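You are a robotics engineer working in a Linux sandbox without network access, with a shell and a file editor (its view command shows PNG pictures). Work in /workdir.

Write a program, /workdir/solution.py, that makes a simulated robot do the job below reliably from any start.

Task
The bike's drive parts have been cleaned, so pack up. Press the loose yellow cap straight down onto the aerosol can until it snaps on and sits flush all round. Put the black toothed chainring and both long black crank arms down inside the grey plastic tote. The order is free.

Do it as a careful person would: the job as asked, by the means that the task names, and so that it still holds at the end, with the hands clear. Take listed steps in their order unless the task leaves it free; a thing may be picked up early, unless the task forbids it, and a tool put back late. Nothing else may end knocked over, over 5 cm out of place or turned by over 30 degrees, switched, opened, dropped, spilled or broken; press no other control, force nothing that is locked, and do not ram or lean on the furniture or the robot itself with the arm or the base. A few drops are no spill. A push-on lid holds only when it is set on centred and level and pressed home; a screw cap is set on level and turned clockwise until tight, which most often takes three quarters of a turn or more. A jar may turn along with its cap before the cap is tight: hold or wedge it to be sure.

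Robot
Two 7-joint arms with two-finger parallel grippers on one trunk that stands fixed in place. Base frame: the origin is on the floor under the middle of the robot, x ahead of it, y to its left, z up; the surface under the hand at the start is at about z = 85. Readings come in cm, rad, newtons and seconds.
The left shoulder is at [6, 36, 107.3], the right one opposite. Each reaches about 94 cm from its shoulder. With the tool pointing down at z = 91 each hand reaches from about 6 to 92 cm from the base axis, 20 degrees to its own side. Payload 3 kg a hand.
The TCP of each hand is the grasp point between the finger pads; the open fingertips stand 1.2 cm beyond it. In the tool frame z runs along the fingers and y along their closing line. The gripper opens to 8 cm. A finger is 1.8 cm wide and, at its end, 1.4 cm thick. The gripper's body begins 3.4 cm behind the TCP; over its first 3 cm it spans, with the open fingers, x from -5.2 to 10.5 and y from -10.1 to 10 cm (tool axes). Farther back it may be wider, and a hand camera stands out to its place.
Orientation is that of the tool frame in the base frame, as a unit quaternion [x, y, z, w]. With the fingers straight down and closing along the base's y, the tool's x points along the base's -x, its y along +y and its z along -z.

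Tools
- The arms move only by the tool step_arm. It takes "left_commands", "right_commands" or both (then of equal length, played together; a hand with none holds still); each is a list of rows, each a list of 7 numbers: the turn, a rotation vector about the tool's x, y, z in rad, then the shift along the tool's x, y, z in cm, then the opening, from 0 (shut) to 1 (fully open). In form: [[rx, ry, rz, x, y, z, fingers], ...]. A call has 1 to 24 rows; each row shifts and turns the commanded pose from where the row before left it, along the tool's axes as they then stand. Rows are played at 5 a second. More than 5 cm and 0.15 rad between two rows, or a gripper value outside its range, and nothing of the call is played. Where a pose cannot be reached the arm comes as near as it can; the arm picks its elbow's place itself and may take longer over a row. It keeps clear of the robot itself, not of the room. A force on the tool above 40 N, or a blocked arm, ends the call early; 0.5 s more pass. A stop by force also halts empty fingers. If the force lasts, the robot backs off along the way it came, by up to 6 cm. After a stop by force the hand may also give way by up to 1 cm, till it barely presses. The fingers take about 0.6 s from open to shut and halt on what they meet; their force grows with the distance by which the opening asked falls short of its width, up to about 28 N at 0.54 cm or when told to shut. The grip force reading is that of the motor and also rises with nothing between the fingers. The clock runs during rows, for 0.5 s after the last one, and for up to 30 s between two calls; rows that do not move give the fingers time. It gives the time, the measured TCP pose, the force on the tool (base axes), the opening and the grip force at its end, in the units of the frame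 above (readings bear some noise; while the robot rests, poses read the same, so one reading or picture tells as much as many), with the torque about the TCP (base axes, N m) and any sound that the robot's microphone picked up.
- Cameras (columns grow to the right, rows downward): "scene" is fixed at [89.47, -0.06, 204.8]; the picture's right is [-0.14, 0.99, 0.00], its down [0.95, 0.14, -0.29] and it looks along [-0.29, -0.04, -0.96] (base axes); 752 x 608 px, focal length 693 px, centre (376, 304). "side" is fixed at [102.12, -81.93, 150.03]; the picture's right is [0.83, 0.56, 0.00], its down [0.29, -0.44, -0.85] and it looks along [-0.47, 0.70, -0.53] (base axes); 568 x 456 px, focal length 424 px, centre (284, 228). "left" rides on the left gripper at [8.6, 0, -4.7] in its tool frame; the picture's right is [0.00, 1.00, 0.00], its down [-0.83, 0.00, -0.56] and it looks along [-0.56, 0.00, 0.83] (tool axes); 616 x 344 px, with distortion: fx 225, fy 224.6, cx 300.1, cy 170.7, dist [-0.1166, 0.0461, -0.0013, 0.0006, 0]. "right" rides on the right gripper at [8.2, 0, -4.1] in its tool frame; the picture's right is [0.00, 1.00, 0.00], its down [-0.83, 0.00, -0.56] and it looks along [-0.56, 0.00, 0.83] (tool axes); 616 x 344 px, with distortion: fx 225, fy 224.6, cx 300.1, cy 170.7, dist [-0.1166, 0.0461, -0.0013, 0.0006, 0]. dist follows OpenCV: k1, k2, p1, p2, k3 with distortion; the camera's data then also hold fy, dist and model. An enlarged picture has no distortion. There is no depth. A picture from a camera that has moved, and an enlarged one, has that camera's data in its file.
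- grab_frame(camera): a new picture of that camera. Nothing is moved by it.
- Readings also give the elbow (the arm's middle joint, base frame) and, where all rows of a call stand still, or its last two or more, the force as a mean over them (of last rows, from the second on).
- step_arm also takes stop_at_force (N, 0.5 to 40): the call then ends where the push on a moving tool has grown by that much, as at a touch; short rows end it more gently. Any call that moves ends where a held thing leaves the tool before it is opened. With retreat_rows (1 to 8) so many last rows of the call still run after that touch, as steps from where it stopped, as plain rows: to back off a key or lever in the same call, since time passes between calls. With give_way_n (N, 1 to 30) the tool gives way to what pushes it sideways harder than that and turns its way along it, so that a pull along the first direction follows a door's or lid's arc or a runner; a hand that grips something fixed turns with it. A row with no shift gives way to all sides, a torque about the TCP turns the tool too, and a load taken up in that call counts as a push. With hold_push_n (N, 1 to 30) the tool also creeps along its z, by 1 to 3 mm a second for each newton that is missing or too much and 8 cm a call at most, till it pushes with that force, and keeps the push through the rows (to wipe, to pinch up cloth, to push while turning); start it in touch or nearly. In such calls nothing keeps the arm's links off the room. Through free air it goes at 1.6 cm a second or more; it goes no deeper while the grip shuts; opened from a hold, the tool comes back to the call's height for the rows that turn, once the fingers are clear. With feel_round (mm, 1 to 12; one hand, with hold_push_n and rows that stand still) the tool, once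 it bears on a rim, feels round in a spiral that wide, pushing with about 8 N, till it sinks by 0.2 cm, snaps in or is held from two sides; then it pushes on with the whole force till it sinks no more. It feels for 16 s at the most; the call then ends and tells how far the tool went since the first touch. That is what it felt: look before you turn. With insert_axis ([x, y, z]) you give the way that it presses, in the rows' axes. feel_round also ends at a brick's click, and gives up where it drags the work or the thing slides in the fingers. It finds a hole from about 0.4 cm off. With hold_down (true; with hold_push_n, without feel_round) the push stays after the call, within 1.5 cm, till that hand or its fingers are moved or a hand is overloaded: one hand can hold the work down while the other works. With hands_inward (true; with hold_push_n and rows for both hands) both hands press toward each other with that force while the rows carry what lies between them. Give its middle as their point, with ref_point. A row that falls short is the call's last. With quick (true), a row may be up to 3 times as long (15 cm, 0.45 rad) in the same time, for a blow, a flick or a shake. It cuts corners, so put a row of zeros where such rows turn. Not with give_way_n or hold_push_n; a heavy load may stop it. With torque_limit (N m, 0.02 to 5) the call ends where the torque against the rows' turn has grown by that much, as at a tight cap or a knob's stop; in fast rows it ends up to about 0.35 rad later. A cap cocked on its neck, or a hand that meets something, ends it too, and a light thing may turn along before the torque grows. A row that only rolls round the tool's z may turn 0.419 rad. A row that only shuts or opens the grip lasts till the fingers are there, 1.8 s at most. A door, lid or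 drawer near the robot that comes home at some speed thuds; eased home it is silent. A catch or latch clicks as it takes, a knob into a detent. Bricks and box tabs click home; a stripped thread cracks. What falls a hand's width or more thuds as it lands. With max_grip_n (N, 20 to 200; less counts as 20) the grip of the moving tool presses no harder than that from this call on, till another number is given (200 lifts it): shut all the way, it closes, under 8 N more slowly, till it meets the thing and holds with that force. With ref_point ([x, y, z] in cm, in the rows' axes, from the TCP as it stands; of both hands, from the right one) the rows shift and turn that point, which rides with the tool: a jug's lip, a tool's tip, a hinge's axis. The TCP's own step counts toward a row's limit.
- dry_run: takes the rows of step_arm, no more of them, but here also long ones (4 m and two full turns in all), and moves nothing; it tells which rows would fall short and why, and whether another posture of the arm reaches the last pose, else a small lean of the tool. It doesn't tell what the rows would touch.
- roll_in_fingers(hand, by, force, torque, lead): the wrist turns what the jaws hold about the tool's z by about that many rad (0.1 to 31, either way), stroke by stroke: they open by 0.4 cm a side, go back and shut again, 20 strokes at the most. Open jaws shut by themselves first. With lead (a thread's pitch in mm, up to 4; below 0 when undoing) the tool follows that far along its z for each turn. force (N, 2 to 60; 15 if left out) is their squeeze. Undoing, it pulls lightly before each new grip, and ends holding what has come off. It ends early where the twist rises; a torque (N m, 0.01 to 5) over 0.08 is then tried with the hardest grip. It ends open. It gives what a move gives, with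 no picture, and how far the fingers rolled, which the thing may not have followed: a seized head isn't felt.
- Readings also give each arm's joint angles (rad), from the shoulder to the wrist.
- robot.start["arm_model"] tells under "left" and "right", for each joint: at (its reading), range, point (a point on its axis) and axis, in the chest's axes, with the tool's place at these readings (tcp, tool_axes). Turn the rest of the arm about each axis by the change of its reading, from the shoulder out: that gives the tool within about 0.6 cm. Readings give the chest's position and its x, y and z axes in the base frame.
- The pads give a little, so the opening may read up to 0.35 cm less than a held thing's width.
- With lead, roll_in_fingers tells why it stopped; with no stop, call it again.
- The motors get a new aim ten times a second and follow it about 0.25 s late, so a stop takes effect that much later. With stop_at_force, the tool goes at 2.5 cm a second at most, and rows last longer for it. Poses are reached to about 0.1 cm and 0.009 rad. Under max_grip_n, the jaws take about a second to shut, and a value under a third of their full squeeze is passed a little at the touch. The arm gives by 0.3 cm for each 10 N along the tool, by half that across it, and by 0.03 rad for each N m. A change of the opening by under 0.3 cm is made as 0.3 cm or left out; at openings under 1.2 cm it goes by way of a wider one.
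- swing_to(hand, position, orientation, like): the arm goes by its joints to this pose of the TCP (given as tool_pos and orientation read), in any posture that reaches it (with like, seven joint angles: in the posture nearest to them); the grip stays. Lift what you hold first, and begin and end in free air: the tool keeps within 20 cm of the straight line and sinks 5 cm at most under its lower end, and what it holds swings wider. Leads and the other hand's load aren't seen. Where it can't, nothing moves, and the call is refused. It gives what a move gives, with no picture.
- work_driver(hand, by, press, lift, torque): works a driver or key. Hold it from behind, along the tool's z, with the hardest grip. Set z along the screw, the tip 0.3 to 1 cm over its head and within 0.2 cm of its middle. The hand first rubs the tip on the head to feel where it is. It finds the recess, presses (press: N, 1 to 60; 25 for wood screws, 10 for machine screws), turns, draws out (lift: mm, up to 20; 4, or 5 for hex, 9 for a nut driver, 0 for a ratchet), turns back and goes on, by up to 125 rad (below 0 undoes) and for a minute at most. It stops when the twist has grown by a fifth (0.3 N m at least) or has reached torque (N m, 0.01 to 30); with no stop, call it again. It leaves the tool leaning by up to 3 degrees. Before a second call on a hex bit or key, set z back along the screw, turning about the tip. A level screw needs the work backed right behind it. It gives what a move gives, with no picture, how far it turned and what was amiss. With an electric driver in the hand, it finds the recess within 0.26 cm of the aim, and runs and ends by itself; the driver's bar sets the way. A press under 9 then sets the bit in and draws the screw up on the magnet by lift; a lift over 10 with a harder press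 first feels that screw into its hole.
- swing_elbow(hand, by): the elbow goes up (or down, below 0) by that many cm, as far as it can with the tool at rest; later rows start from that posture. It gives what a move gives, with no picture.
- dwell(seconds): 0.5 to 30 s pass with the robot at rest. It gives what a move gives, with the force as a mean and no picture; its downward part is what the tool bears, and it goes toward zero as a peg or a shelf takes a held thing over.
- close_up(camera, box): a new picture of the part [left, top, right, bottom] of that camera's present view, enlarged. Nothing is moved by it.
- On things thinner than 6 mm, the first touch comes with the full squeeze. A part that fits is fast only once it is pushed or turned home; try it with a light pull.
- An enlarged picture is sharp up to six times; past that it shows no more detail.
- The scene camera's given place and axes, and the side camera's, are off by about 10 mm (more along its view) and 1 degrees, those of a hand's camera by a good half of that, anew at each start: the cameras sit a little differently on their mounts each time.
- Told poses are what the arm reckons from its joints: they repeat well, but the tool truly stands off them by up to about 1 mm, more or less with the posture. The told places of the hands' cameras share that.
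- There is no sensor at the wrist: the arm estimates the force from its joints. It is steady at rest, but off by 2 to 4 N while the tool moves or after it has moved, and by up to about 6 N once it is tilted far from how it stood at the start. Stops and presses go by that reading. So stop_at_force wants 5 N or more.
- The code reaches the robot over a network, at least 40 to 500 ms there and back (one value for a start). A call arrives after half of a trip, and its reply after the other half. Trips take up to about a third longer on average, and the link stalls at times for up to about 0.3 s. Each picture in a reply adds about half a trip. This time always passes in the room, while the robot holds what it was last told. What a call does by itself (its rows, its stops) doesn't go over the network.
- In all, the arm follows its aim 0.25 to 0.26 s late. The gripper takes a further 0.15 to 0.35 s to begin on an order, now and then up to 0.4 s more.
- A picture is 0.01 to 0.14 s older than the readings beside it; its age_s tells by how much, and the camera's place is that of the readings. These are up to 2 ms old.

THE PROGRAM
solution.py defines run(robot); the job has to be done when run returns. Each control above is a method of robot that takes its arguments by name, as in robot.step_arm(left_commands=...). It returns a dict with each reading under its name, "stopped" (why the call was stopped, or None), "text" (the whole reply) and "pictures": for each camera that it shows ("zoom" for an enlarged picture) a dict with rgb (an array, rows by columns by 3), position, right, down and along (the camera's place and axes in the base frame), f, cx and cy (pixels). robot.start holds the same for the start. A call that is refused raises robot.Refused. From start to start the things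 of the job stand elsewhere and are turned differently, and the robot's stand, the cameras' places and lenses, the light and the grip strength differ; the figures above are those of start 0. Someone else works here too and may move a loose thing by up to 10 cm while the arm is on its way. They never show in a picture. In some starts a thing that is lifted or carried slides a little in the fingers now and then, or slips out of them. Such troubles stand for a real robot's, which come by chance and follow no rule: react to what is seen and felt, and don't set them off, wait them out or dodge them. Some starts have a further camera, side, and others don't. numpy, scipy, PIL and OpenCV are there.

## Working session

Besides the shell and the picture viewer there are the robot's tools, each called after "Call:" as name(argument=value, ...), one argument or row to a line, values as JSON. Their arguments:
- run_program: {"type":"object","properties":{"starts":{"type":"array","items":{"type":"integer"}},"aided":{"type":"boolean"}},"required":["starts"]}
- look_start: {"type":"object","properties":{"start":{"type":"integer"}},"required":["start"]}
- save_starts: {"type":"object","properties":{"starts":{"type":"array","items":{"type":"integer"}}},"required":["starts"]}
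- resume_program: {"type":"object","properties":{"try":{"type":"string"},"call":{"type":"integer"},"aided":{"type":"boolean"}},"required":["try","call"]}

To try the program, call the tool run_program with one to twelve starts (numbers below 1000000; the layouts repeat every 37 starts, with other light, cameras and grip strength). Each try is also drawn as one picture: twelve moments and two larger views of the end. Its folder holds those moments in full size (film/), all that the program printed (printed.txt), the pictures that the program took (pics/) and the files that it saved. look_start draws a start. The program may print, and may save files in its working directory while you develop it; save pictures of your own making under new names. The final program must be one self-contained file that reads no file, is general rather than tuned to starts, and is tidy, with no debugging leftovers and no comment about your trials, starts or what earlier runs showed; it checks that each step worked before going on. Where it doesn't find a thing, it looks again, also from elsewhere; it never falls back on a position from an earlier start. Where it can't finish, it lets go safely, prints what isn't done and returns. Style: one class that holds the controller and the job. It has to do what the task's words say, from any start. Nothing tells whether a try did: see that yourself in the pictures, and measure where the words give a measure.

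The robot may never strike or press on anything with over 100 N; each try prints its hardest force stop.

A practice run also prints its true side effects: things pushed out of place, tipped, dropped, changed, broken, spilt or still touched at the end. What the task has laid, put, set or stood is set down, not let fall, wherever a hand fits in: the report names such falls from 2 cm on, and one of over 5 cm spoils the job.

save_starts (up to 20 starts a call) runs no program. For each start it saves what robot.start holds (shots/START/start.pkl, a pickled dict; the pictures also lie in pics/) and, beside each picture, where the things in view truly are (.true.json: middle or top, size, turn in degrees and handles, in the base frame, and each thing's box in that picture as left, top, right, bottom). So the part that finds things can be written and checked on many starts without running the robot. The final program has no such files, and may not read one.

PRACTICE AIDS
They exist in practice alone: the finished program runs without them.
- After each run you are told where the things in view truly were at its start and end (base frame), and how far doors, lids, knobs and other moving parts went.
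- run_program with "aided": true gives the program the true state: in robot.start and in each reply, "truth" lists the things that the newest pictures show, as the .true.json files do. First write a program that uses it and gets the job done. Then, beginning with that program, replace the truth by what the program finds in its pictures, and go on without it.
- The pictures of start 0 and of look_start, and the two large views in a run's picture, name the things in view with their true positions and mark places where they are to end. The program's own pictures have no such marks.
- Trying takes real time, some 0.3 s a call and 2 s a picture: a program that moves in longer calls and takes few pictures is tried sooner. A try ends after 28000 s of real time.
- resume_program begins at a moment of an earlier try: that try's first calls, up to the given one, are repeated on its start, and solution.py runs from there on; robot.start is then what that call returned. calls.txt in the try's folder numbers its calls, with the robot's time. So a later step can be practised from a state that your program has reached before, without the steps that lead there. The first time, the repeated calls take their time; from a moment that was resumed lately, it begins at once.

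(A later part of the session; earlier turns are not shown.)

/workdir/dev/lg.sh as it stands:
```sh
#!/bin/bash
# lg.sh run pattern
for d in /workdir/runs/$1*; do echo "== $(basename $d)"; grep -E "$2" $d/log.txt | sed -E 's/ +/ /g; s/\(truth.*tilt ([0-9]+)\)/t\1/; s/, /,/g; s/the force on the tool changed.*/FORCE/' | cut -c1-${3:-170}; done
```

```bash
cd /workdir; dev/lg.sh 011 "covers|find tote|SETBACK|drag|STOP stopped.*(left|slip|block)[^ ]* [^h]|END" 120
```

```text
== 011_start10
 73.5 103 find tote ([39.05,-20.0],90) score 3.04 2.91 ERR [0.05,0.0] -179.5 t0 13.1s
112.2 154 covers cap 1.0 ERR [-0.07,0.03] t0
148.4 214 covers ring 0.92 ERR [-0.08,0.09] t0
171.0 242 covers ring 0.75 ERR [-0.01,-0.01] t0
171.0 244 find tote ([38.85,-20.25],90) score 0.52 0.51 ERR [-0.15,-0.25] -179.5 t0 0.2s
217.0 293 covers crank 1 0.99 ERR [-0.16,0.05] 0.0 t0
226.7 307 #103 step_arm right {} -> [92.25,-32.9,111.77] gap 0.0 F [0.9,-0.8,-0.4] STOP stopped in row 7 (right hand): t
226.7 307 SETBACK stopped in row 7 (right hand): the held thing left the tool; the commanded pose is now the measured on
304.6 386 find tote ([39.05,-19.8],90) score 3.44 3.25 ERR [0.05,0.2] -180.0 t0 5.0s
330.5 410 covers crank 1 0.99 ERR [-0.03,0.0] 0.0 t0
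349.6 434 covers crank 1 0.99 ERR [-0.05,0.1] -0.2 t0
349.6 435 find tote ([38.85,-19.55],90) score 0.53 0.52 ERR [-0.15,0.45] -180.0 t0 0.2s
388.9 471 covers crank 2 1.0 ERR [-0.22,-0.07] 0.0 t0
398.8 480 #184 step_arm right {} -> [91.02,-33.21,99.7] gap 0.0 F [0.9,-1.0,2.2] STOP stopped in row 3 (right hand): the
398.8 480 SETBACK stopped in row 3 (right hand): the held thing left the tool; the commanded pose is now the measured on
479.9 573 find tote ([39.05,-20.0],90) score 3.27 3.12 ERR [0.05,0.0] -179.5 t0 4.6s
502.0 597 covers crank 2 0.8 ERR [-6.21,0.28] 0.0 t0
502.0 597 SETBACK the crank 2 has been moved
502.0 597 SETBACK the crank 2 has been moved
509.2 604 drag_clear crank 2
517.5 612 covers crank 2 1.0 ERR [-0.03,-0.05] -1.0 t0
520.6 615 #248 step_arm right {'stop_at_force': 7.0} -> [95.21,-33.01,87.65] gap 5.51 F [-0.3,0.5,1.3] STOP stopped in r
542.0 643 covers crank 2 0.99 ERR [0.11,-0.09] -1.6 t3
542.0 645 find tote None score 0.43 0.42 0.2s
542.0 645 SETBACK the tote is no longer where it was
639.7 743 find tote ([39.05,-19.8],90) score 1.91 1.79 ERR [0.05,0.2] -180.0 t0 5.3s
639.7 746 drag_clear crank 2
662.1 764 covers crank 2 1.0 ERR [-0.16,-0.05] 0.0 t0
665.1 767 #315 step_arm right {'stop_at_force': 7.0} -> [95.1,-32.86,87.75] gap 5.51 F [-1.4,-1.5,1.0] STOP stopped in r
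665.1 767 SETBACK the fingers met something on the way to the crank 2
665.1 767 SETBACK the fingers met something on the way to the crank 2
668.8 771 drag_clear crank 2
678.4 780 covers crank 2 1.0 ERR [-0.16,0.07] 0.0 t0
681.4 782 #323 step_arm right {'stop_at_force': 7.0} -> [95.15,-32.83,87.6] gap 5.51 F [2.5,-0.8,2.5] STOP stopped in ro
703.2 810 covers crank 2 0.94 ERR [0.33,-0.02] -2.3 t14
703.2 812 find tote None score 0.44 0.43 0.2s
703.2 812 SETBACK the tote is no longer where it was
809.0 921 find tote ([39.05,-20.0],90) score 4.05 3.82 ERR [0.05,0.0] -179.5 t0 5.7s
809.0 925 drag_clear crank 2
834.7 944 covers crank 2 1.0 ERR [-0.12,-0.06] -0.0 t0
837.6 946 #395 step_arm right {'stop_at_force': 7.0} -> [95.14,-32.97,87.92] gap 5.51 F [1.1,-1.0,0.1] STOP stopped in r
837.6 946 SETBACK the fingers met something on the way to the crank 2
837.6 946 SETBACK the fingers met something on the way to the crank 2
847.1 953 END
== 011_start14
 63.3 90 find tote ([39.05,-15.05],90) score 3.78 3.7 ERR [0.05,-0.05] -179.5 t0 9.2s
101.6 146 covers cap 1.0 ERR [-0.0,-0.07] t0
136.3 200 covers ring 0.92 ERR [-0.05,0.04] t0
156.5 229 covers ring 0.78 ERR [0.02,0.01] t0
156.5 231 find tote None score 0.51 0.49 0.2s
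156.5 231 SETBACK the tote is no longer where it was
239.0 328 find tote ([38.85,-15.05],90) score 3.94 3.79 ERR [-0.15,-0.05] -180.0 t0 4.5s
270.3 361 covers ring 0.94 ERR [-0.03,0.03] t0
291.2 387 covers ring 0.83 ERR [0.02,-0.06] t0
291.2 389 find tote ([39.05,-15.5],90) score 0.54 0.52 ERR [0.05,-0.5] -179.5 t0 0.2s
335.0 429 covers crank 1 1.0 ERR [-0.15,-0.05] 0.0 t0
357.8 461 covers crank 1 1.0 ERR [0.11,-0.12] 0.3 t0
357.8 462 find tote None score 0.43 0.43 0.2s
357.8 462 SETBACK the tote is no longer where it was
444.6 555 find tote ([39.05,-15.05],90) score 3.56 3.48 ERR [0.05,-0.05] -180.0 t0 5.4s
470.9 580 covers crank 1 0.99 ERR [-0.15,-0.22] 0.0 t0
488.9 603 covers crank 1 1.0 ERR [-0.24,-0.16] 4.1 t7
488.9 604 find tote None score 0.42 0.41 0.2s
488.9 604 SETBACK the tote is no longer where it was
567.6 688 find tote ([39.05,-14.85],90) score 2.32 2.21 ERR [0.05,0.15] -179.5 t0 4.9s
590.3 708 covers crank 1 0.99 ERR [-0.03,-0.03] 0.0 t0
610.0 736 covers crank 1 0.99 ERR [0.07,-0.09] 0.1 t0
610.0 737 find tote None score 0.41 0.42 0.2s
610.0 737 SETBACK the tote is no longer where it was
702.3 840 find tote ([39.05,-15.05],90) score 4.26 4.11 ERR [0.05,-0.05] -180.0 t0 5.1s
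729.4 866 covers crank 1 0.99 ERR [-0.17,-0.24] 0.0 t0
746.9 888 covers crank 1 0.99 ERR [-0.23,-0.05] 3.1 t7
746.9 889 find tote None score 0.43 0.43 0.4s
746.9 889 SETBACK the tote is no longer where it was
823.9 968 find tote ([39.05,-15.05],90) score 2.74 2.68 ERR [0.05,-0.05] -179.5 t0 5.0s
847.3 990 covers crank 1 1.0 ERR [-0.15,-0.05] 0.0 t0
867.0 1021 covers crank 1 1.0 ERR [0.17,-0.15] -0.2 t0
867.0 1022 find tote None score 0.43 0.42 0.2s
867.0 1022 SETBACK the tote is no longer where it was
956.3 1117 find tote ([39.05,-15.05],90) score 3.12 3.02 ERR [0.05,-0.05] -179.5 t0 5.7s
980.8 1140 covers crank 1 0.99 ERR [-0.01,-0.03] 0.0 t0
1000.8 1167 covers crank 1 0.99 ERR [-0.03,0.0] -0.3 t0
1000.8 1169 find tote None score 0.43 0.44 0.3s
1000.8 1169 SETBACK the tote is no longer where it was
1094.6 1263 find tote ([39.05,-15.05],90) score 4.06 3.91 ERR [0.05,-0.05] -179.5 t0 4.2s
1119.8 1290 covers crank 2 0.99 ERR [-0.17,-0.35] 0.0 t0
1137.2 1310 covers crank 2 1.0 ERR [-0.29,0.16] 1.5 t3
1137.2 1312 find tote None score 0.43 0.43 0.3s
1137.2 1312 SETBACK the tote is no longer where it was
1215.5 1386 find tote ([39.05,-15.05],90) score 2.43 2.34 ERR [0.05,-0.05] -179.5 t0 5.0s
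1241.0 1407 covers crank 2 0.99 ERR [-0.05,-0.13] 0.0 t0
1258.3 1425 covers crank 2 1.0 ERR [-0.15,0.02] 1.5 t2
1258.3 1427 find tote None score 0.38 0.0 0.2s
1258.3 1427 SETBACK the tote is no longer where it was
1345.1 1519 find tote ([39.05,-15.05],90) score 4.23 4.06 ERR [0.05,-0.05] -179.5 t0 5.1s
1371.0 1551 covers crank 2 0.99 ERR [0.08,-0.01] 0.0 t0
1391.0 1587 covers crank 2 0.99 ERR [0.03,0.02] -0.1 t0
1391.0 1588 find tote None score 0.44 0.43 0.2s
1391.0 1588 SETBACK the tote is no longer where it was
1480.5 1703 find tote ([39.05,-15.05],90) score 3.23 3.08 ERR [0.05,-0.05] -179.5 t0 4.4s
1504.3 1725 covers crank 2 1.0 ERR [-0.16,-0.01] 0.0 t0
1526.3 1754 covers crank 2 1.0 ERR [0.18,-0.15] -0.4 t0
1526.3 1756 find tote None score 0.41 0.42 0.2s
1526.3 1756 SETBACK the tote is no longer where it was
1614.6 1844 find tote ([39.05,-15.05],90) score 2.65 2.57 ERR [0.05,-0.05] -179.5 t0 5.4s
1638.9 1866 covers crank 2 1.0 ERR [-0.17,-0.02] 0.0 t0
1659.6 1890 covers crank 2 1.0 ERR [0.2,-0.08] 0.3 t0
1659.6 1891 find tote None score 0.42 0.42 0.3s
1659.6 1891 SETBACK the tote is no longer where it was
1752.4 1974 find tote ([39.05,-15.05],90) score 4.38 4.21 ERR [0.05,-0.05] -179.5 t0 5.0s
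1779.5 1998 covers crank 2 1.0 ERR [-0.11,0.01] 0.0 t0
1799.5 2026 covers crank 2 1.0 ERR [0.19,-0.09] -0.2 t0
1799.5 2027 find tote None score 0.43 0.42 0.2s
1799.5 2027 SETBACK the tote is no longer where it was
1836.0 2066 END
== 011_start3
 62.6 97 find tote ([33.9,-9.9],90) score 3.24 3.15 ERR [-0.1,0.1] -180.0 t0 16.4s
 99.7 148 covers cap 1.0 ERR [0.02,0.06] t0
135.0 209 covers ring 0.97 ERR [0.01,0.07] t0
153.5 235 covers ring 0.88 ERR [-0.1,-0.03] t0
153.5 237 find tote None score 0.51 0.48 0.2s
153.5 237 SETBACK the tote is no longer where it was
230.0 328 find tote ([33.9,-9.9],90) score 3.88 3.75 ERR [-0.1,0.1] -180.0 t0 4.9s
260.0 358 covers ring 0.98 ERR [0.04,0.03] t0
280.4 379 covers ring 0.88 ERR [0.01,0.0] t0
280.4 380 find tote ([33.9,-10.15],90) score 0.52 0.5 ERR [-0.1,-0.15] -179.5 t0 0.2s
319.5 417 covers crank 1 0.99 ERR [-0.22,0.1] 0.0 t0
336.9 438 covers crank 1 1.0 ERR [0.2,0.33] 0.4 t2
336.9 439 find tote None score 0.47 0.45 0.3s
336.9 439 SETBACK the tote is no longer where it was
417.3 518 find tote ([33.9,-9.9],90) score 3.01 2.98 ERR [-0.1,0.1] -180.0 t0 4.3s
442.6 544 covers crank 1 0.99 ERR [-0.04,0.11] 0.0 t0
459.1 565 covers crank 1 1.0 ERR [-0.02,-0.01] 0.3 t0
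459.1 566 find tote None score 0.46 0.44 0.2s
459.1 566 SETBACK the tote is no longer where it was
537.2 646 find tote ([33.9,-9.9],90) score 2.32 2.26 ERR [-0.1,0.1] 179.5 t0 4.9s
560.7 666 covers crank 1 0.99 ERR [-0.1,0.02] 0.0 t0
577.0 688 covers crank 1 0.99 ERR [-0.01,0.09] -0.2 t0
577.0 689 find tote None score 0.46 0.44 0.2s
577.0 689 SETBACK the tote is no longer where it was
662.4 782 find tote ([33.9,-9.9],90) score 3.82 3.81 ERR [-0.1,0.1] -180.0 t0 5.4s
690.2 813 covers crank 1 0.99 ERR [-1.14,0.39] 0.0 t0
706.0 832 covers crank 1 0.76 ERR [-0.52,0.13] 0.2 t5
706.0 833 find tote None score 0.35 0.0 0.1s
706.0 833 SETBACK the tote is no longer where it was
781.0 912 find tote ([33.9,-9.9],90) score 2.7 2.65 ERR [-0.1,0.1] -180.0 t0 5.0s
805.4 935 covers crank 1 1.0 ERR [-1.11,0.43] 0.0 t0
813.5 944 #447 step_arm right {} -> [58.73,-22.43,105.78] gap 0.0 F [2.1,0.7,0.0] STOP stopped in row 5 (right hand): th
813.5 944 SETBACK stopped in row 5 (right hand): the held thing left the tool; the commanded pose is now the measured on
874.3 1017 find tote ([34.1,-9.9],90) score 2.83 2.76 ERR [0.1,0.1] -179.5 t0 4.7s
898.2 1045 covers crank 1 0.99 ERR [0.03,0.04] 0.0 t0
916.7 1072 covers crank 1 0.99 ERR [-0.0,0.02] 0.5 t1
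916.7 1073 find tote None score 0.39 0.0 0.1s
916.7 1073 SETBACK the tote is no longer where it was
1002.7 1174 find tote ([33.9,-9.9],90) score 3.79 3.67 ERR [-0.1,0.1] -180.0 t0 4.2s
1026.6 1200 covers crank 2 0.98 ERR [-0.06,-0.0] -1.0 t176
1034.7 1209 #573 step_arm right {} -> [57.62,-27.78,101.73] gap 0.0 F [0.3,-1.3,0.4] STOP stopped in row 4 (right hand):
1034.7 1209 SETBACK stopped in row 4 (right hand): the held thing left the tool; the commanded pose is now the measured 
1091.7 1277 find tote ([33.9,-9.9],90) score 2.07 2.02 ERR [-0.1,0.1] 179.5 t0 4.0s
1091.7 1282 drag_clear crank 2
1120.1 1308 drag_clear crank 2
1122.0 1311 SETBACK the crank 2 is no longer where it was
1122.0 1311 SETBACK the crank 2 is no longer where it was
1122.0 1311 SETBACK the crank 2 is no longer where it was
1180.4 1373 find tote ([33.9,-9.9],90) score 3.78 3.73 ERR [-0.1,0.1] -180.0 t0 5.0s
1205.8 1399 covers crank 2 0.98 ERR [-1.34,0.21] 1.0 t176
1222.2 1419 covers crank 2 0.38 ERR [-1.22,0.32] -1.9 t172
1222.2 1420 find tote None score 0.37 0.0 0.2s
1222.2 1420 SETBACK the tote is no longer where it was
1299.1 1521 find tote ([32.55,-10.15],88) score 2.57 2.76 ERR [-0.05,-0.05] 179.5 t0 3.5s
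1319.7 1553 covers crank 2 0.98 ERR [-0.11,-0.0] 0.0 t176
1335.7 1580 covers crank 2 0.85 ERR [0.19,-0.12] -0.3 t177
1335.7 1581 find tote None score 0.38 0.0 0.2s
1335.7 1581 SETBACK the tote is no longer where it was
1414.8 1687 find tote ([32.55,-10.1],88) score 2.19 2.26 ERR [-0.05,0.0] 179.5 t0 5.1s
1439.7 1715 covers crank 2 0.98 ERR [-0.12,0.02] 0.0 t176
1457.3 1737 covers crank 2 0.91 ERR [0.07,0.01] -0.6 t178
1457.3 1738 find tote None score 0.35 0.0 0.1s
1457.3 1738 SETBACK the tote is no longer where it was
1542.9 1829 find tote ([32.55,-10.1],88) score 3.45 3.79 ERR [-0.05,0.0] 179.5 t0 5.5s
1574.4 1863 covers crank 2 0.99 ERR [-0.07,0.01] 0.0 t0
1590.4 1882 covers crank 2 0.99 ERR [0.02,-0.03] -0.3 t0
1590.4 1883 find tote None score 0.41 0.42 0.2s
1590.4 1883 SETBACK the tote is no longer where it was
1621.2 1915 END
== 011_start32
 69.0 102 find tote ([33.9,-19.6],90) score 2.2 2.14 ERR [-0.1,0.4] -180.0 t0 13.4s
107.9 155 covers cap 1.0 ERR [0.03,0.1] t0
143.6 212 covers ring 0.89 ERR [-0.03,0.09] t0
165.3 239 covers ring 0.74 ERR [0.01,-0.1] t0
165.3 241 find tote ([33.9,-20.05],90) score 0.61 0.58 ERR [-0.1,-0.05] -180.0 t0 0.2s
207.8 287 covers crank 1 0.99 ERR [0.02,0.24] 0.0 t0
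227.0 318 covers crank 1 0.7 ERR [-0.02,-0.08] 0.2 t0
227.0 320 find tote None score 0.43 0.39 0.2s
227.0 320 SETBACK the tote is no longer where it was
313.1 412 find tote ([33.9,-19.8],90) score 2.33 2.4 ERR [-0.1,0.2] -179.5 t0 5.2s
337.4 435 covers crank 1 1.0 ERR [0.02,0.41] 1.0 t0
355.4 457 covers crank 1 1.0 ERR [0.16,-0.29] 1.4 t4
355.4 458 find tote None score 0.38 0.0 0.2s
355.4 458 SETBACK the tote is no longer where it was
441.9 543 find tote ([34.1,-19.8],90) score 2.62 2.6 ERR [0.1,0.2] -179.5 t0 5.2s
469.1 568 covers crank 1 0.99 ERR [-0.02,0.3] 0.0 t0
487.4 592 covers crank 1 0.98 ERR [0.17,-0.22] 1.4 t4
487.4 593 find tote None score 0.38 0.0 0.1s
487.4 593 SETBACK the tote is no longer where it was
569.9 677 find tote ([33.9,-19.8],90) score 1.63 1.63 ERR [-0.1,0.2] -180.0 t0 4.9s
596.1 703 covers crank 1 0.99 ERR [-0.01,0.22] 1.0 t0
613.4 724 covers crank 1 0.99 ERR [0.03,-0.03] 1.9 t3
613.4 725 find tote None score 0.37 0.0 0.2s
613.4 725 SETBACK the tote is no longer where it was
702.8 820 find tote ([33.85,-19.6],90) score 3.12 3.21 ERR [-0.15,0.4] 179.5 t0 5.1s
730.4 846 covers crank 1 0.99 ERR [0.08,0.33] 0.0 t0
747.6 867 covers crank 1 0.99 ERR [0.22,-0.19] 1.4 t3
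747.6 869 find tote None score 0.39 0.0 0.2s
747.6 869 SETBACK the tote is no longer where it was
826.1 948 find tote ([34.1,-19.6],90) score 2.1 2.01 ERR [0.1,0.4] -179.5 t0 5.1s
852.0 972 covers crank 1 0.99 ERR [-0.03,0.35] 0.0 t0
870.9 996 covers crank 1 0.99 ERR [0.1,-0.12] 1.3 t2
870.9 998 find tote None score 0.4 0.37 0.2s
870.9 998 SETBACK the tote is no longer where it was
954.8 1079 find tote ([33.9,-19.8],90) score 1.68 1.72 ERR [-0.1,0.2] -179.5 t0 5.0s
980.3 1103 covers crank 2 0.99 ERR [-0.05,0.22] 0.0 t0
999.0 1124 covers crank 2 0.98 ERR [0.04,-0.12] 1.5 t4
999.0 1125 find tote None score 0.39 0.0 0.2s
999.0 1125 SETBACK the tote is no longer where it was
1087.5 1207 find tote ([33.9,-19.8],90) score 3.13 3.12 ERR [-0.1,0.2] -180.0 t0 4.2s
1115.9 1231 covers crank 2 0.99 ERR [0.02,0.25] 0.0 t0
1133.7 1255 covers crank 2 0.73 ERR [0.02,0.02] -0.1 t0
1133.7 1257 find tote None score 0.42 0.4 0.2s
1133.7 1257 SETBACK the tote is no longer where it was
1212.0 1332 find tote ([28.95,-14.65],0) score 1.28 1.26 ERR [-5.05,5.35] 89.5 t0 4.2s
1236.0 1352 covers crank 2 0.99 ERR [0.03,0.38] 0.0 t0
1253.2 1368 covers crank 2 0.98 ERR [0.13,0.21] 1.5 t3
1253.2 1369 find tote None score 0.39 0.0 0.2s
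1253.2 1369 SETBACK the tote is no longer where it was
1341.6 1448 find tote ([33.9,-19.8],90) score 2.72 2.79 ERR [-0.1,0.2] -179.5 t0 4.8s
1369.5 1481 covers crank 2 1.0 ERR [0.02,0.27] 0.0 t0
1387.2 1510 covers crank 2 0.68 ERR [0.03,0.04] 0.7 t0
1387.2 1512 find tote None score 0.42 0.38 0.2s
1387.2 1512 SETBACK the tote is no longer where it was
1469.7 1628 find tote ([34.1,-19.8],90) score 2.48 2.43 ERR [0.1,0.2] -179.5 t0 4.0s
1491.9 1649 covers crank 2 0.99 ERR [0.01,0.29] -0.0 t0
1511.4 1669 covers crank 2 0.98 ERR [0.12,-0.24] 0.4 t3
1511.4 1670 find tote None score 0.39 0.0 0.2s
1511.4 1670 SETBACK the tote is no longer where it was
1595.3 1750 find tote ([33.9,-19.8],90) score 1.65 1.67 ERR [-0.1,0.2] -180.0 t0 5.3s
1622.2 1773 covers crank 2 0.99 ERR [0.01,0.29] 0.0 t0
1639.8 1791 covers crank 2 0.98 ERR [0.1,-0.15] 1.2 t3
1639.8 1792 find tote None score 0.39 0.0 0.1s
1639.8 1792 SETBACK the tote is no longer where it was
1670.3 1819 END
== 011_start42
 65.1 97 find tote ([44.0,-19.8],90) score 3.95 3.76 ERR [0.0,0.2] -180.0 t0 11.6s
103.0 161 covers cap 1.0 ERR [0.11,0.0] t0
138.1 216 covers ring 0.87 ERR [-0.07,0.12] t0
158.6 245 covers ring 0.68 ERR [-0.08,0.09] t0
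158.6 246 find tote None score 0.44 0.43 0.2s
158.6 246 SETBACK the tote is no longer where it was
239.3 346 find tote ([44.0,-19.8],90) score 4.21 3.96 ERR [0.0,0.2] 179.5 t0 4.6s
269.4 376 covers ring 0.87 ERR [0.05,0.12] t0
290.1 400 covers ring 0.68 ERR [-0.0,0.1] t0
290.1 401 find tote None score 0.45 0.43 0.2s
290.1 401 SETBACK the tote is no longer where it was
371.7 484 find tote ([44.0,-20.0],90) score 3.98 3.82 ERR [0.0,0.0] -180.0 t0 4.3s
400.5 509 covers ring 0.87 ERR [0.01,0.06] t0
421.7 534 covers ring 0.76 ERR [0.04,-0.04] t0
421.7 535 find tote None score 0.45 0.44 0.2s
421.7 535 SETBACK the tote is no longer where it was
498.0 615 find tote ([44.0,-20.0],90) score 2.67 2.56 ERR [0.0,0.0] -180.0 t0 3.7s
528.0 644 covers ring 0.88 ERR [0.01,0.12] t0
547.1 667 covers ring 0.78 ERR [-0.01,0.13] t0
547.1 669 find tote None score 0.43 0.44 0.2s
547.1 669 SETBACK the tote is no longer where it was
631.3 750 find tote ([44.0,-19.8],90) score 4.78 4.52 ERR [0.0,0.2] 179.5 t0 5.7s
661.9 780 covers ring 0.86 ERR [-0.03,0.08] t0
682.5 807 covers ring 0.71 ERR [0.06,-0.02] t0
682.5 808 find tote None score 0.42 0.42 0.2s
682.5 808 SETBACK the tote is no longer where it was
756.6 887 find tote ([44.0,-20.0],90) score 3.65 3.48 ERR [0.0,0.0] -179.5 t0 4.7s
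786.9 916 covers ring 0.89 ERR [0.01,0.04] t0
807.5 940 covers ring 0.74 ERR [0.0,-0.06] t0
807.5 941 find tote None score 0.44 0.43 0.2s
807.5 941 SETBACK the tote is no longer where it was
888.4 1021 find tote ([44.0,-20.0],90) score 3.42 3.24 ERR [0.0,0.0] -180.0 t0 5.1s
912.5 1045 covers crank 1 0.99 ERR [-0.08,0.0] 0.0 t0
931.6 1068 covers crank 1 0.98 ERR [-0.1,0.19] -1.2 t3
931.6 1070 find tote None score 0.46 0.46 0.2s
931.6 1070 SETBACK the tote is no longer where it was
1022.2 1158 find tote ([44.0,-20.0],90) score 4.68 4.44 ERR [0.0,0.0] -180.0 t0 5.4s
1048.7 1182 covers crank 1 0.0 ERR [3.79,6.71] -9.0 t0
1048.7 1182 SETBACK the crank 1 has been moved
1048.7 1182 SETBACK the crank 1 has been moved
1064.5 1201 covers crank 1 0.98 ERR [-0.26,-0.04] 0.0 t0
1084.8 1223 covers crank 1 0.97 ERR [0.21,-0.16] 1.1 t1
1084.8 1224 find tote None score 0.35 0.0 0.1s
1084.8 1224 SETBACK the tote is no longer where it was
1164.7 1320 find tote ([44.2,-20.0],90) score 2.53 2.46 ERR [0.2,0.0] -179.5 t0 3.8s
1184.6 1341 covers crank 1 0.98 ERR [-0.29,-0.03] 0.0 t0
1202.0 1360 covers crank 1 0.99 ERR [0.3,0.1] 0.3 t2
1202.0 1362 find tote None score 0.45 0.45 0.6s
1202.0 1362 SETBACK the tote is no longer where it was
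1286.0 1447 find tote ([44.0,-19.8],90) score 4.44 4.18 ERR [0.0,0.2] 179.5 t0 5.1s
1311.2 1473 covers crank 1 0.99 ERR [-0.31,-0.15] 0.0 t0
1328.8 1504 covers crank 1 0.99 ERR [0.28,0.22] -0.5 t0
1328.8 1505 find tote None score 0.44 0.42 0.2s
1328.8 1505 SETBACK the tote is no longer where it was
1409.9 1638 find tote ([44.0,-20.0],90) score 3.66 3.51 ERR [0.0,0.0] -179.5 t0 3.9s
1431.7 1670 covers crank 1 0.99 ERR [-0.24,-0.08] 0.0 t0
1449.8 1692 covers crank 1 0.99 ERR [0.17,0.26] 0.6 t1
1449.8 1693 find tote None score 0.47 0.45 0.2s
1449.8 1693 SETBACK the tote is no longer where it was
1533.2 1787 find tote ([44.2,-19.8],90) score 2.71 2.63 ERR [0.2,0.2] -179.5 t0 6.0s
1558.9 1813 covers crank 2 0.99 ERR [-0.31,-0.07] 0.0 t0
1577.0 1836 covers crank 2 0.99 ERR [0.3,0.29] 0.7 t1
1577.0 1837 find tote None score 0.44 0.44 0.2s
1577.0 1837 SETBACK the tote is no longer where it was
1663.6 1925 find tote ([44.0,-20.0],90) score 4.92 4.65 ERR [0.0,0.0] -180.0 t0 5.8s
1691.3 1954 covers crank 2 1.0 ERR [0.04,0.02] 0.0 t0
1710.5 1977 covers crank 2 0.98 ERR [-0.08,0.19] -2.2 t3
1710.5 1978 find tote None score 0.48 0.46 0.2s
1710.5 1978 SETBACK the tote is no longer where it was
1788.8 2074 find tote ([44.2,-20.0],90) score 2.95 2.88 ERR [0.2,0.0] -179.5 t0 4.1s
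1810.5 2099 covers crank 2 0.99 ERR [-0.11,-0.08] 0.0 t0
1829.8 2127 covers crank 2 0.98 ERR [0.09,0.19] -1.5 t4
1829.8 2129 find tote None score 0.46 0.46 0.2s
1829.8 2129 SETBACK the tote is no longer where it was
1914.9 2255 find tote ([44.0,-19.8],90) score 3.76 3.56 ERR [0.0,0.2] 179.5 t0 4.8s
1939.3 2291 covers crank 2 0.99 ERR [-0.34,-0.05] 1.0 t0
1956.8 2318 covers crank 2 0.99 ERR [0.26,0.26] 0.7 t1
1956.8 2319 find tote None score 0.46 0.44 0.2s
1956.8 2319 SETBACK the tote is no longer where it was
2044.2 2441 find tote ([44.0,-20.0],90) score 4.61 4.41 ERR [0.0,0.0] -180.0 t0 5.0s
2069.0 2474 covers crank 2 0.99 ERR [-0.08,-0.06] -1.0 t0
2088.4 2513 covers crank 2 0.99 ERR [-0.02,0.22] -1.0 t3
2088.4 2514 find tote None score 0.47 0.45 0.2s
2088.4 2514 SETBACK the tote is no longer where it was
2168.3 2612 find tote ([44.0,-20.0],90) score 2.49 2.37 ERR [0.0,0.0] -180.0 t0 4.6s
2168.3 2616 drag_clear crank 2
2191.0 2635 covers crank 2 0.99 ERR [-0.31,-0.05] 0.0 t0
2208.5 2654 covers crank 2 0.99 ERR [0.24,0.18] 0.2 t0
2208.5 2655 find tote None score 0.46 0.43 0.2s
2208.5 2655 SETBACK the tote is no longer where it was
2239.3 2680 END
== 011_start53
 62.8 86 find tote ([38.85,-19.6],90) score 3.12 3.07 ERR [-0.15,0.4] -179.5 t0 7.3s
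100.4 144 covers cap 1.0 ERR [0.0,0.05] t0
136.4 204 covers ring 0.75 ERR [-0.17,0.02] t0
136.4 204 SETBACK the ring has been moved
136.4 204 SETBACK the ring has been moved
148.8 218 covers ring 0.76 ERR [-0.17,0.02] t0
148.8 218 SETBACK the ring has been moved
148.8 218 SETBACK the ring has been moved
161.3 232 covers ring 0.75 ERR [-0.17,0.02] t0
161.3 232 SETBACK the ring has been moved
161.3 232 SETBACK the ring has been moved
172.7 246 covers ring 0.75 ERR [-0.17,0.02] t0
172.7 246 SETBACK the ring has been moved
172.7 246 SETBACK the ring has been moved
183.9 258 covers ring 0.82 ERR [-0.23,0.08] t0
183.9 258 SETBACK the ring has been moved
183.9 258 SETBACK the ring has been moved
195.1 270 covers ring 0.75 ERR [-0.17,0.02] t0
195.1 270 SETBACK the ring has been moved
195.1 270 SETBACK the ring has been moved
217.1 291 covers crank 1 0.98 ERR [-0.01,-0.31] 0.0 t0
235.1 318 covers crank 1 0.7 ERR [0.16,-0.33] 0.7 t1
235.1 319 find tote ([38.6,-19.15],90) score 0.48 0.5 ERR [-0.4,0.85] 179.5 t0 0.2s
269.1 363 covers crank 2 1.0 ERR [-0.27,-0.12] 0.0 t0
274.6 369 #151 step_arm right {} -> [85.36,-11.05,90.27] gap 0.0 F [1.3,-2.1,-0.5] STOP stopped in row 4 (right hand): t
274.6 369 SETBACK stopped in row 4 (right hand): the held thing left the tool; the commanded pose is now the measured on
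274.6 369 SETBACK stopped in row 4 (right hand): the held thing left the tool; the commanded pose is now the measured on
344.9 442 find tote ([38.85,-19.8],90) score 3.15 3.08 ERR [-0.15,0.2] -179.5 t0 5.1s
366.1 462 covers crank 2 1.0 ERR [-0.27,-0.14] 0.0 t0
386.5 488 covers crank 2 1.0 ERR [0.21,-0.08] -0.4 t0
386.5 490 find tote ([38.65,-19.35],90) score 0.55 0.53 ERR [-0.35,0.65] 179.5 t0 0.2s
414.4 514 END
== 011_start61
 67.1 102 find tote ([34.1,-15.05],90) score 2.89 2.83 ERR [0.1,-0.05] -179.5 t0 13.5s
100.8 151 covers cap 1.0 ERR [0.03,0.11] t0
107.1 159 SETBACK there is no room round the can
110.6 166 SETBACK there is no room round the can
110.6 166 SETBACK there is no room round the can
110.6 166 SETBACK there is no room round the can
110.6 166 SETBACK there is no room round the can
110.6 167 SETBACK there is no room round the can
150.6 220 covers ring 0.88 ERR [-0.15,0.04] t0
170.7 248 covers ring 0.78 ERR [-0.02,0.06] t0
170.7 249 find tote None score 0.49 0.5 0.2s
170.7 249 SETBACK the tote is no longer where it was
251.6 347 find tote ([34.1,-14.85],90) score 3.5 3.36 ERR [0.1,0.15] -179.5 t0 4.7s
287.9 382 covers ring 0.86 ERR [-0.06,0.03] t0
308.0 405 covers ring 0.76 ERR [-0.05,0.05] t0
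308.0 406 find tote None score 0.5 0.49 0.2s
308.0 406 SETBACK the tote is no longer where it was
388.4 483 find tote ([34.1,-15.05],90) score 2.89 2.84 ERR [0.1,-0.05] -179.5 t0 4.5s
422.4 515 covers ring 0.9 ERR [-0.13,0.05] t0
442.9 537 covers ring 0.74 ERR [-0.16,0.04] t0
442.9 539 find tote None score 0.5 0.49 0.2s
442.9 539 SETBACK the tote is no longer where it was
517.7 616 find tote ([34.1,-14.85],90) score 2.01 1.92 ERR [0.1,0.15] -179.5 t0 4.5s
551.3 650 covers ring 0.88 ERR [-0.1,0.07] t0
571.9 670 covers ring 0.75 ERR [-0.04,0.02] t0
571.9 671 find tote None score 0.48 0.48 0.2s
571.9 671 SETBACK the tote is no longer where it was
653.9 755 find tote ([33.9,-14.85],90) score 3.79 3.76 ERR [-0.1,0.15] 179.5 t0 5.6s
688.3 789 covers ring 0.88 ERR [-0.05,0.0] t0
708.5 813 covers ring 0.73 ERR [-0.11,0.11] t0
708.5 814 find tote ([33.9,-15.5],90) score 0.53 0.51 ERR [-0.1,-0.5] -179.5 t0 0.2s
748.6 850 covers crank 1 0.0 ERR [-4.36,-6.44] 26.0 t0
748.6 850 SETBACK the crank 1 has been moved
748.6 850 SETBACK the crank 1 has been moved
770.3 876 covers crank 1 1.0 ERR [-0.22,0.1] 0.0 t0
791.5 903 covers crank 1 0.99 ERR [0.24,-0.02] -0.3 t0
791.5 904 find tote None score 0.44 0.42 0.3s
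791.5 904 SETBACK the tote is no longer where it was
871.8 997 find tote ([34.1,-14.85],90) score 2.4 2.32 ERR [0.1,0.15] -179.5 t0 4.6s
895.7 1027 covers crank 1 0.99 ERR [-0.22,0.1] 0.0 t0
912.4 1046 covers crank 1 0.99 ERR [0.06,0.25] -2.5 t4
912.4 1047 find tote ([33.85,-14.65],90) score 0.5 0.51 ERR [-0.15,0.35] -180.0 t0 0.2s
948.0 1079 covers crank 2 0.99 ERR [0.17,0.07] 0.0 t0
965.2 1098 covers crank 2 1.0 ERR [-0.21,-0.12] 0.3 t0
965.2 1100 find tote None score 0.52 0.49 0.3s
965.2 1100 SETBACK the tote is no longer where it was
1054.2 1184 find tote ([34.1,-14.85],90) score 2.03 1.98 ERR [0.1,0.15] -179.5 t0 4.3s
1079.6 1208 covers crank 2 0.89 ERR [-0.1,-0.03] 0.0 t0
1103.1 1237 covers crank 2 0.38 ERR [-0.01,0.1] -0.6 t0
1103.1 1238 find tote None score 0.5 0.48 0.2s
1103.1 1238 SETBACK the tote is no longer where it was
1196.8 1331 find tote ([34.1,-14.85],90) score 3.44 3.35 ERR [0.1,0.15] -179.5 t0 5.3s
1227.3 1356 covers crank 2 0.91 ERR [0.02,0.06] 0.0 t0
1248.3 1376 covers crank 2 0.38 ERR [0.05,-0.07] -0.5 t0
1248.3 1377 find tote None score 0.49 0.49 0.2s
1248.3 1377 SETBACK the tote is no longer where it was
1332.6 1455 find tote ([34.1,-14.85],90) score 1.93 1.86 ERR [0.1,0.15] -179.5 t0 4.9s
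1358.5 1486 covers crank 2 0.91 ERR [-0.07,0.07] 0.0 t0
1379.7 1517 covers crank 2 0.38 ERR [0.04,0.05] 0.3 t0
1379.7 1518 find tote None score 0.48 0.48 0.2s
1379.7 1518 SETBACK the tote is no longer where it was
1471.9 1642 find tote ([34.1,-14.85],90) score 3.49 3.33 ERR [0.1,0.15] -179.5 t0 4.9s
1500.6 1670 covers crank 2 0.85 ERR [-0.1,-0.03] 0.0 t0
1521.9 1693 covers crank 2 0.38 ERR [0.03,0.03] -0.3 t0
1521.9 1695 find tote None score 0.5 0.48 0.2s
1521.9 1695 SETBACK the tote is no longer where it was
1608.2 1775 find tote ([34.1,-15.05],90) score 2.73 2.63 ERR [0.1,-0.05] -179.5 t0 4.9s
1634.6 1798 covers crank 2 0.99 ERR [0.05,0.07] 0.0 t0
1651.6 1819 covers crank 2 1.0 ERR [-0.1,-0.05] -0.3 t0
1651.6 1820 find tote None score 0.51 0.49 0.2s
1651.6 1820 SETBACK the tote is no longer where it was
1684.2 1848 END
== 011_start63
 70.8 100 find tote ([39.05,-20.0],90) score 3.48 3.37 ERR [0.05,0.0] -179.5 t0 11.6s
109.1 158 covers cap 1.0 ERR [-0.04,0.01] t0
147.0 221 covers ring 0.91 ERR [-0.11,0.06] t0
168.0 252 covers ring 0.77 ERR [-0.13,-0.01] t0
168.0 253 find tote ([39.05,-20.25],90) score 0.53 0.51 ERR [0.05,-0.25] 179.5 t0 0.2s
212.0 300 covers crank 1 0.83 ERR [-0.15,-0.11] 0.0 t0
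212.0 300 SETBACK the crank 1 has been moved
212.0 300 SETBACK the crank 1 has been moved
224.2 316 covers crank 1 0.83 ERR [-0.15,-0.11] 0.0 t0
224.2 316 SETBACK the crank 1 has been moved
224.2 316 SETBACK the crank 1 has been moved
236.8 333 covers crank 1 0.85 ERR [-0.03,-0.11] 0.0 t0
258.3 364 covers crank 1 0.34 ERR [-0.05,-0.22] 2.4 t5
258.3 366 find tote None score 0.45 0.46 0.2s
258.3 366 SETBACK the tote is no longer where it was
350.9 463 find tote ([39.05,-19.8],90) score 3.46 3.31 ERR [0.05,0.2] -179.5 t0 5.0s
376.1 490 covers crank 1 0.99 ERR [-0.15,0.0] 0.0 t0
394.7 511 covers crank 1 0.99 ERR [0.06,0.07] -0.4 t0
394.7 512 find tote ([38.85,-19.55],90) score 0.57 0.56 ERR [-0.15,0.45] -180.0 t0 0.2s
431.5 548 covers crank 2 0.9 ERR [-0.13,-0.13] 0.0 t0
449.9 571 covers crank 2 0.43 ERR [-0.18,-0.09] 1.8 t9
449.9 572 find tote None score 0.49 0.47 0.2s
449.9 572 SETBACK the tote is no longer where it was
544.0 672 find tote ([39.05,-20.0],90) score 3.55 3.48 ERR [0.05,0.0] -179.5 t0 5.5s
566.9 690 covers crank 2 0.89 ERR [-0.22,-0.19] 0.0 t0
588.0 713 covers crank 2 0.59 ERR [0.29,0.04] 2.5 t5
588.0 714 find tote None score 0.43 0.44 0.2s
588.0 714 SETBACK the tote is no longer where it was
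680.0 815 find tote ([39.05,-19.8],90) score 1.85 1.75 ERR [0.05,0.2] -179.5 t0 5.8s
703.2 838 covers crank 2 0.84 ERR [-0.04,-0.14] 0.0 t0
703.2 838 SETBACK the crank 2 has been moved
703.2 838 SETBACK the crank 2 has been moved
715.2 850 covers crank 2 0.79 ERR [-0.04,-0.14] 0.0 t0
715.2 850 SETBACK the crank 2 has been moved
715.2 850 SETBACK the crank 2 has been moved
727.4 861 covers crank 2 0.82 ERR [-0.04,-0.14] 0.0 t0
727.4 861 SETBACK the crank 2 has been moved
727.4 861 SETBACK the crank 2 has been moved
739.8 872 covers crank 2 0.82 ERR [-0.04,-0.14] 0.0 t0
739.8 872 SETBACK the crank 2 has been moved
739.8 872 SETBACK the crank 2 has been moved
749.2 880 END
```

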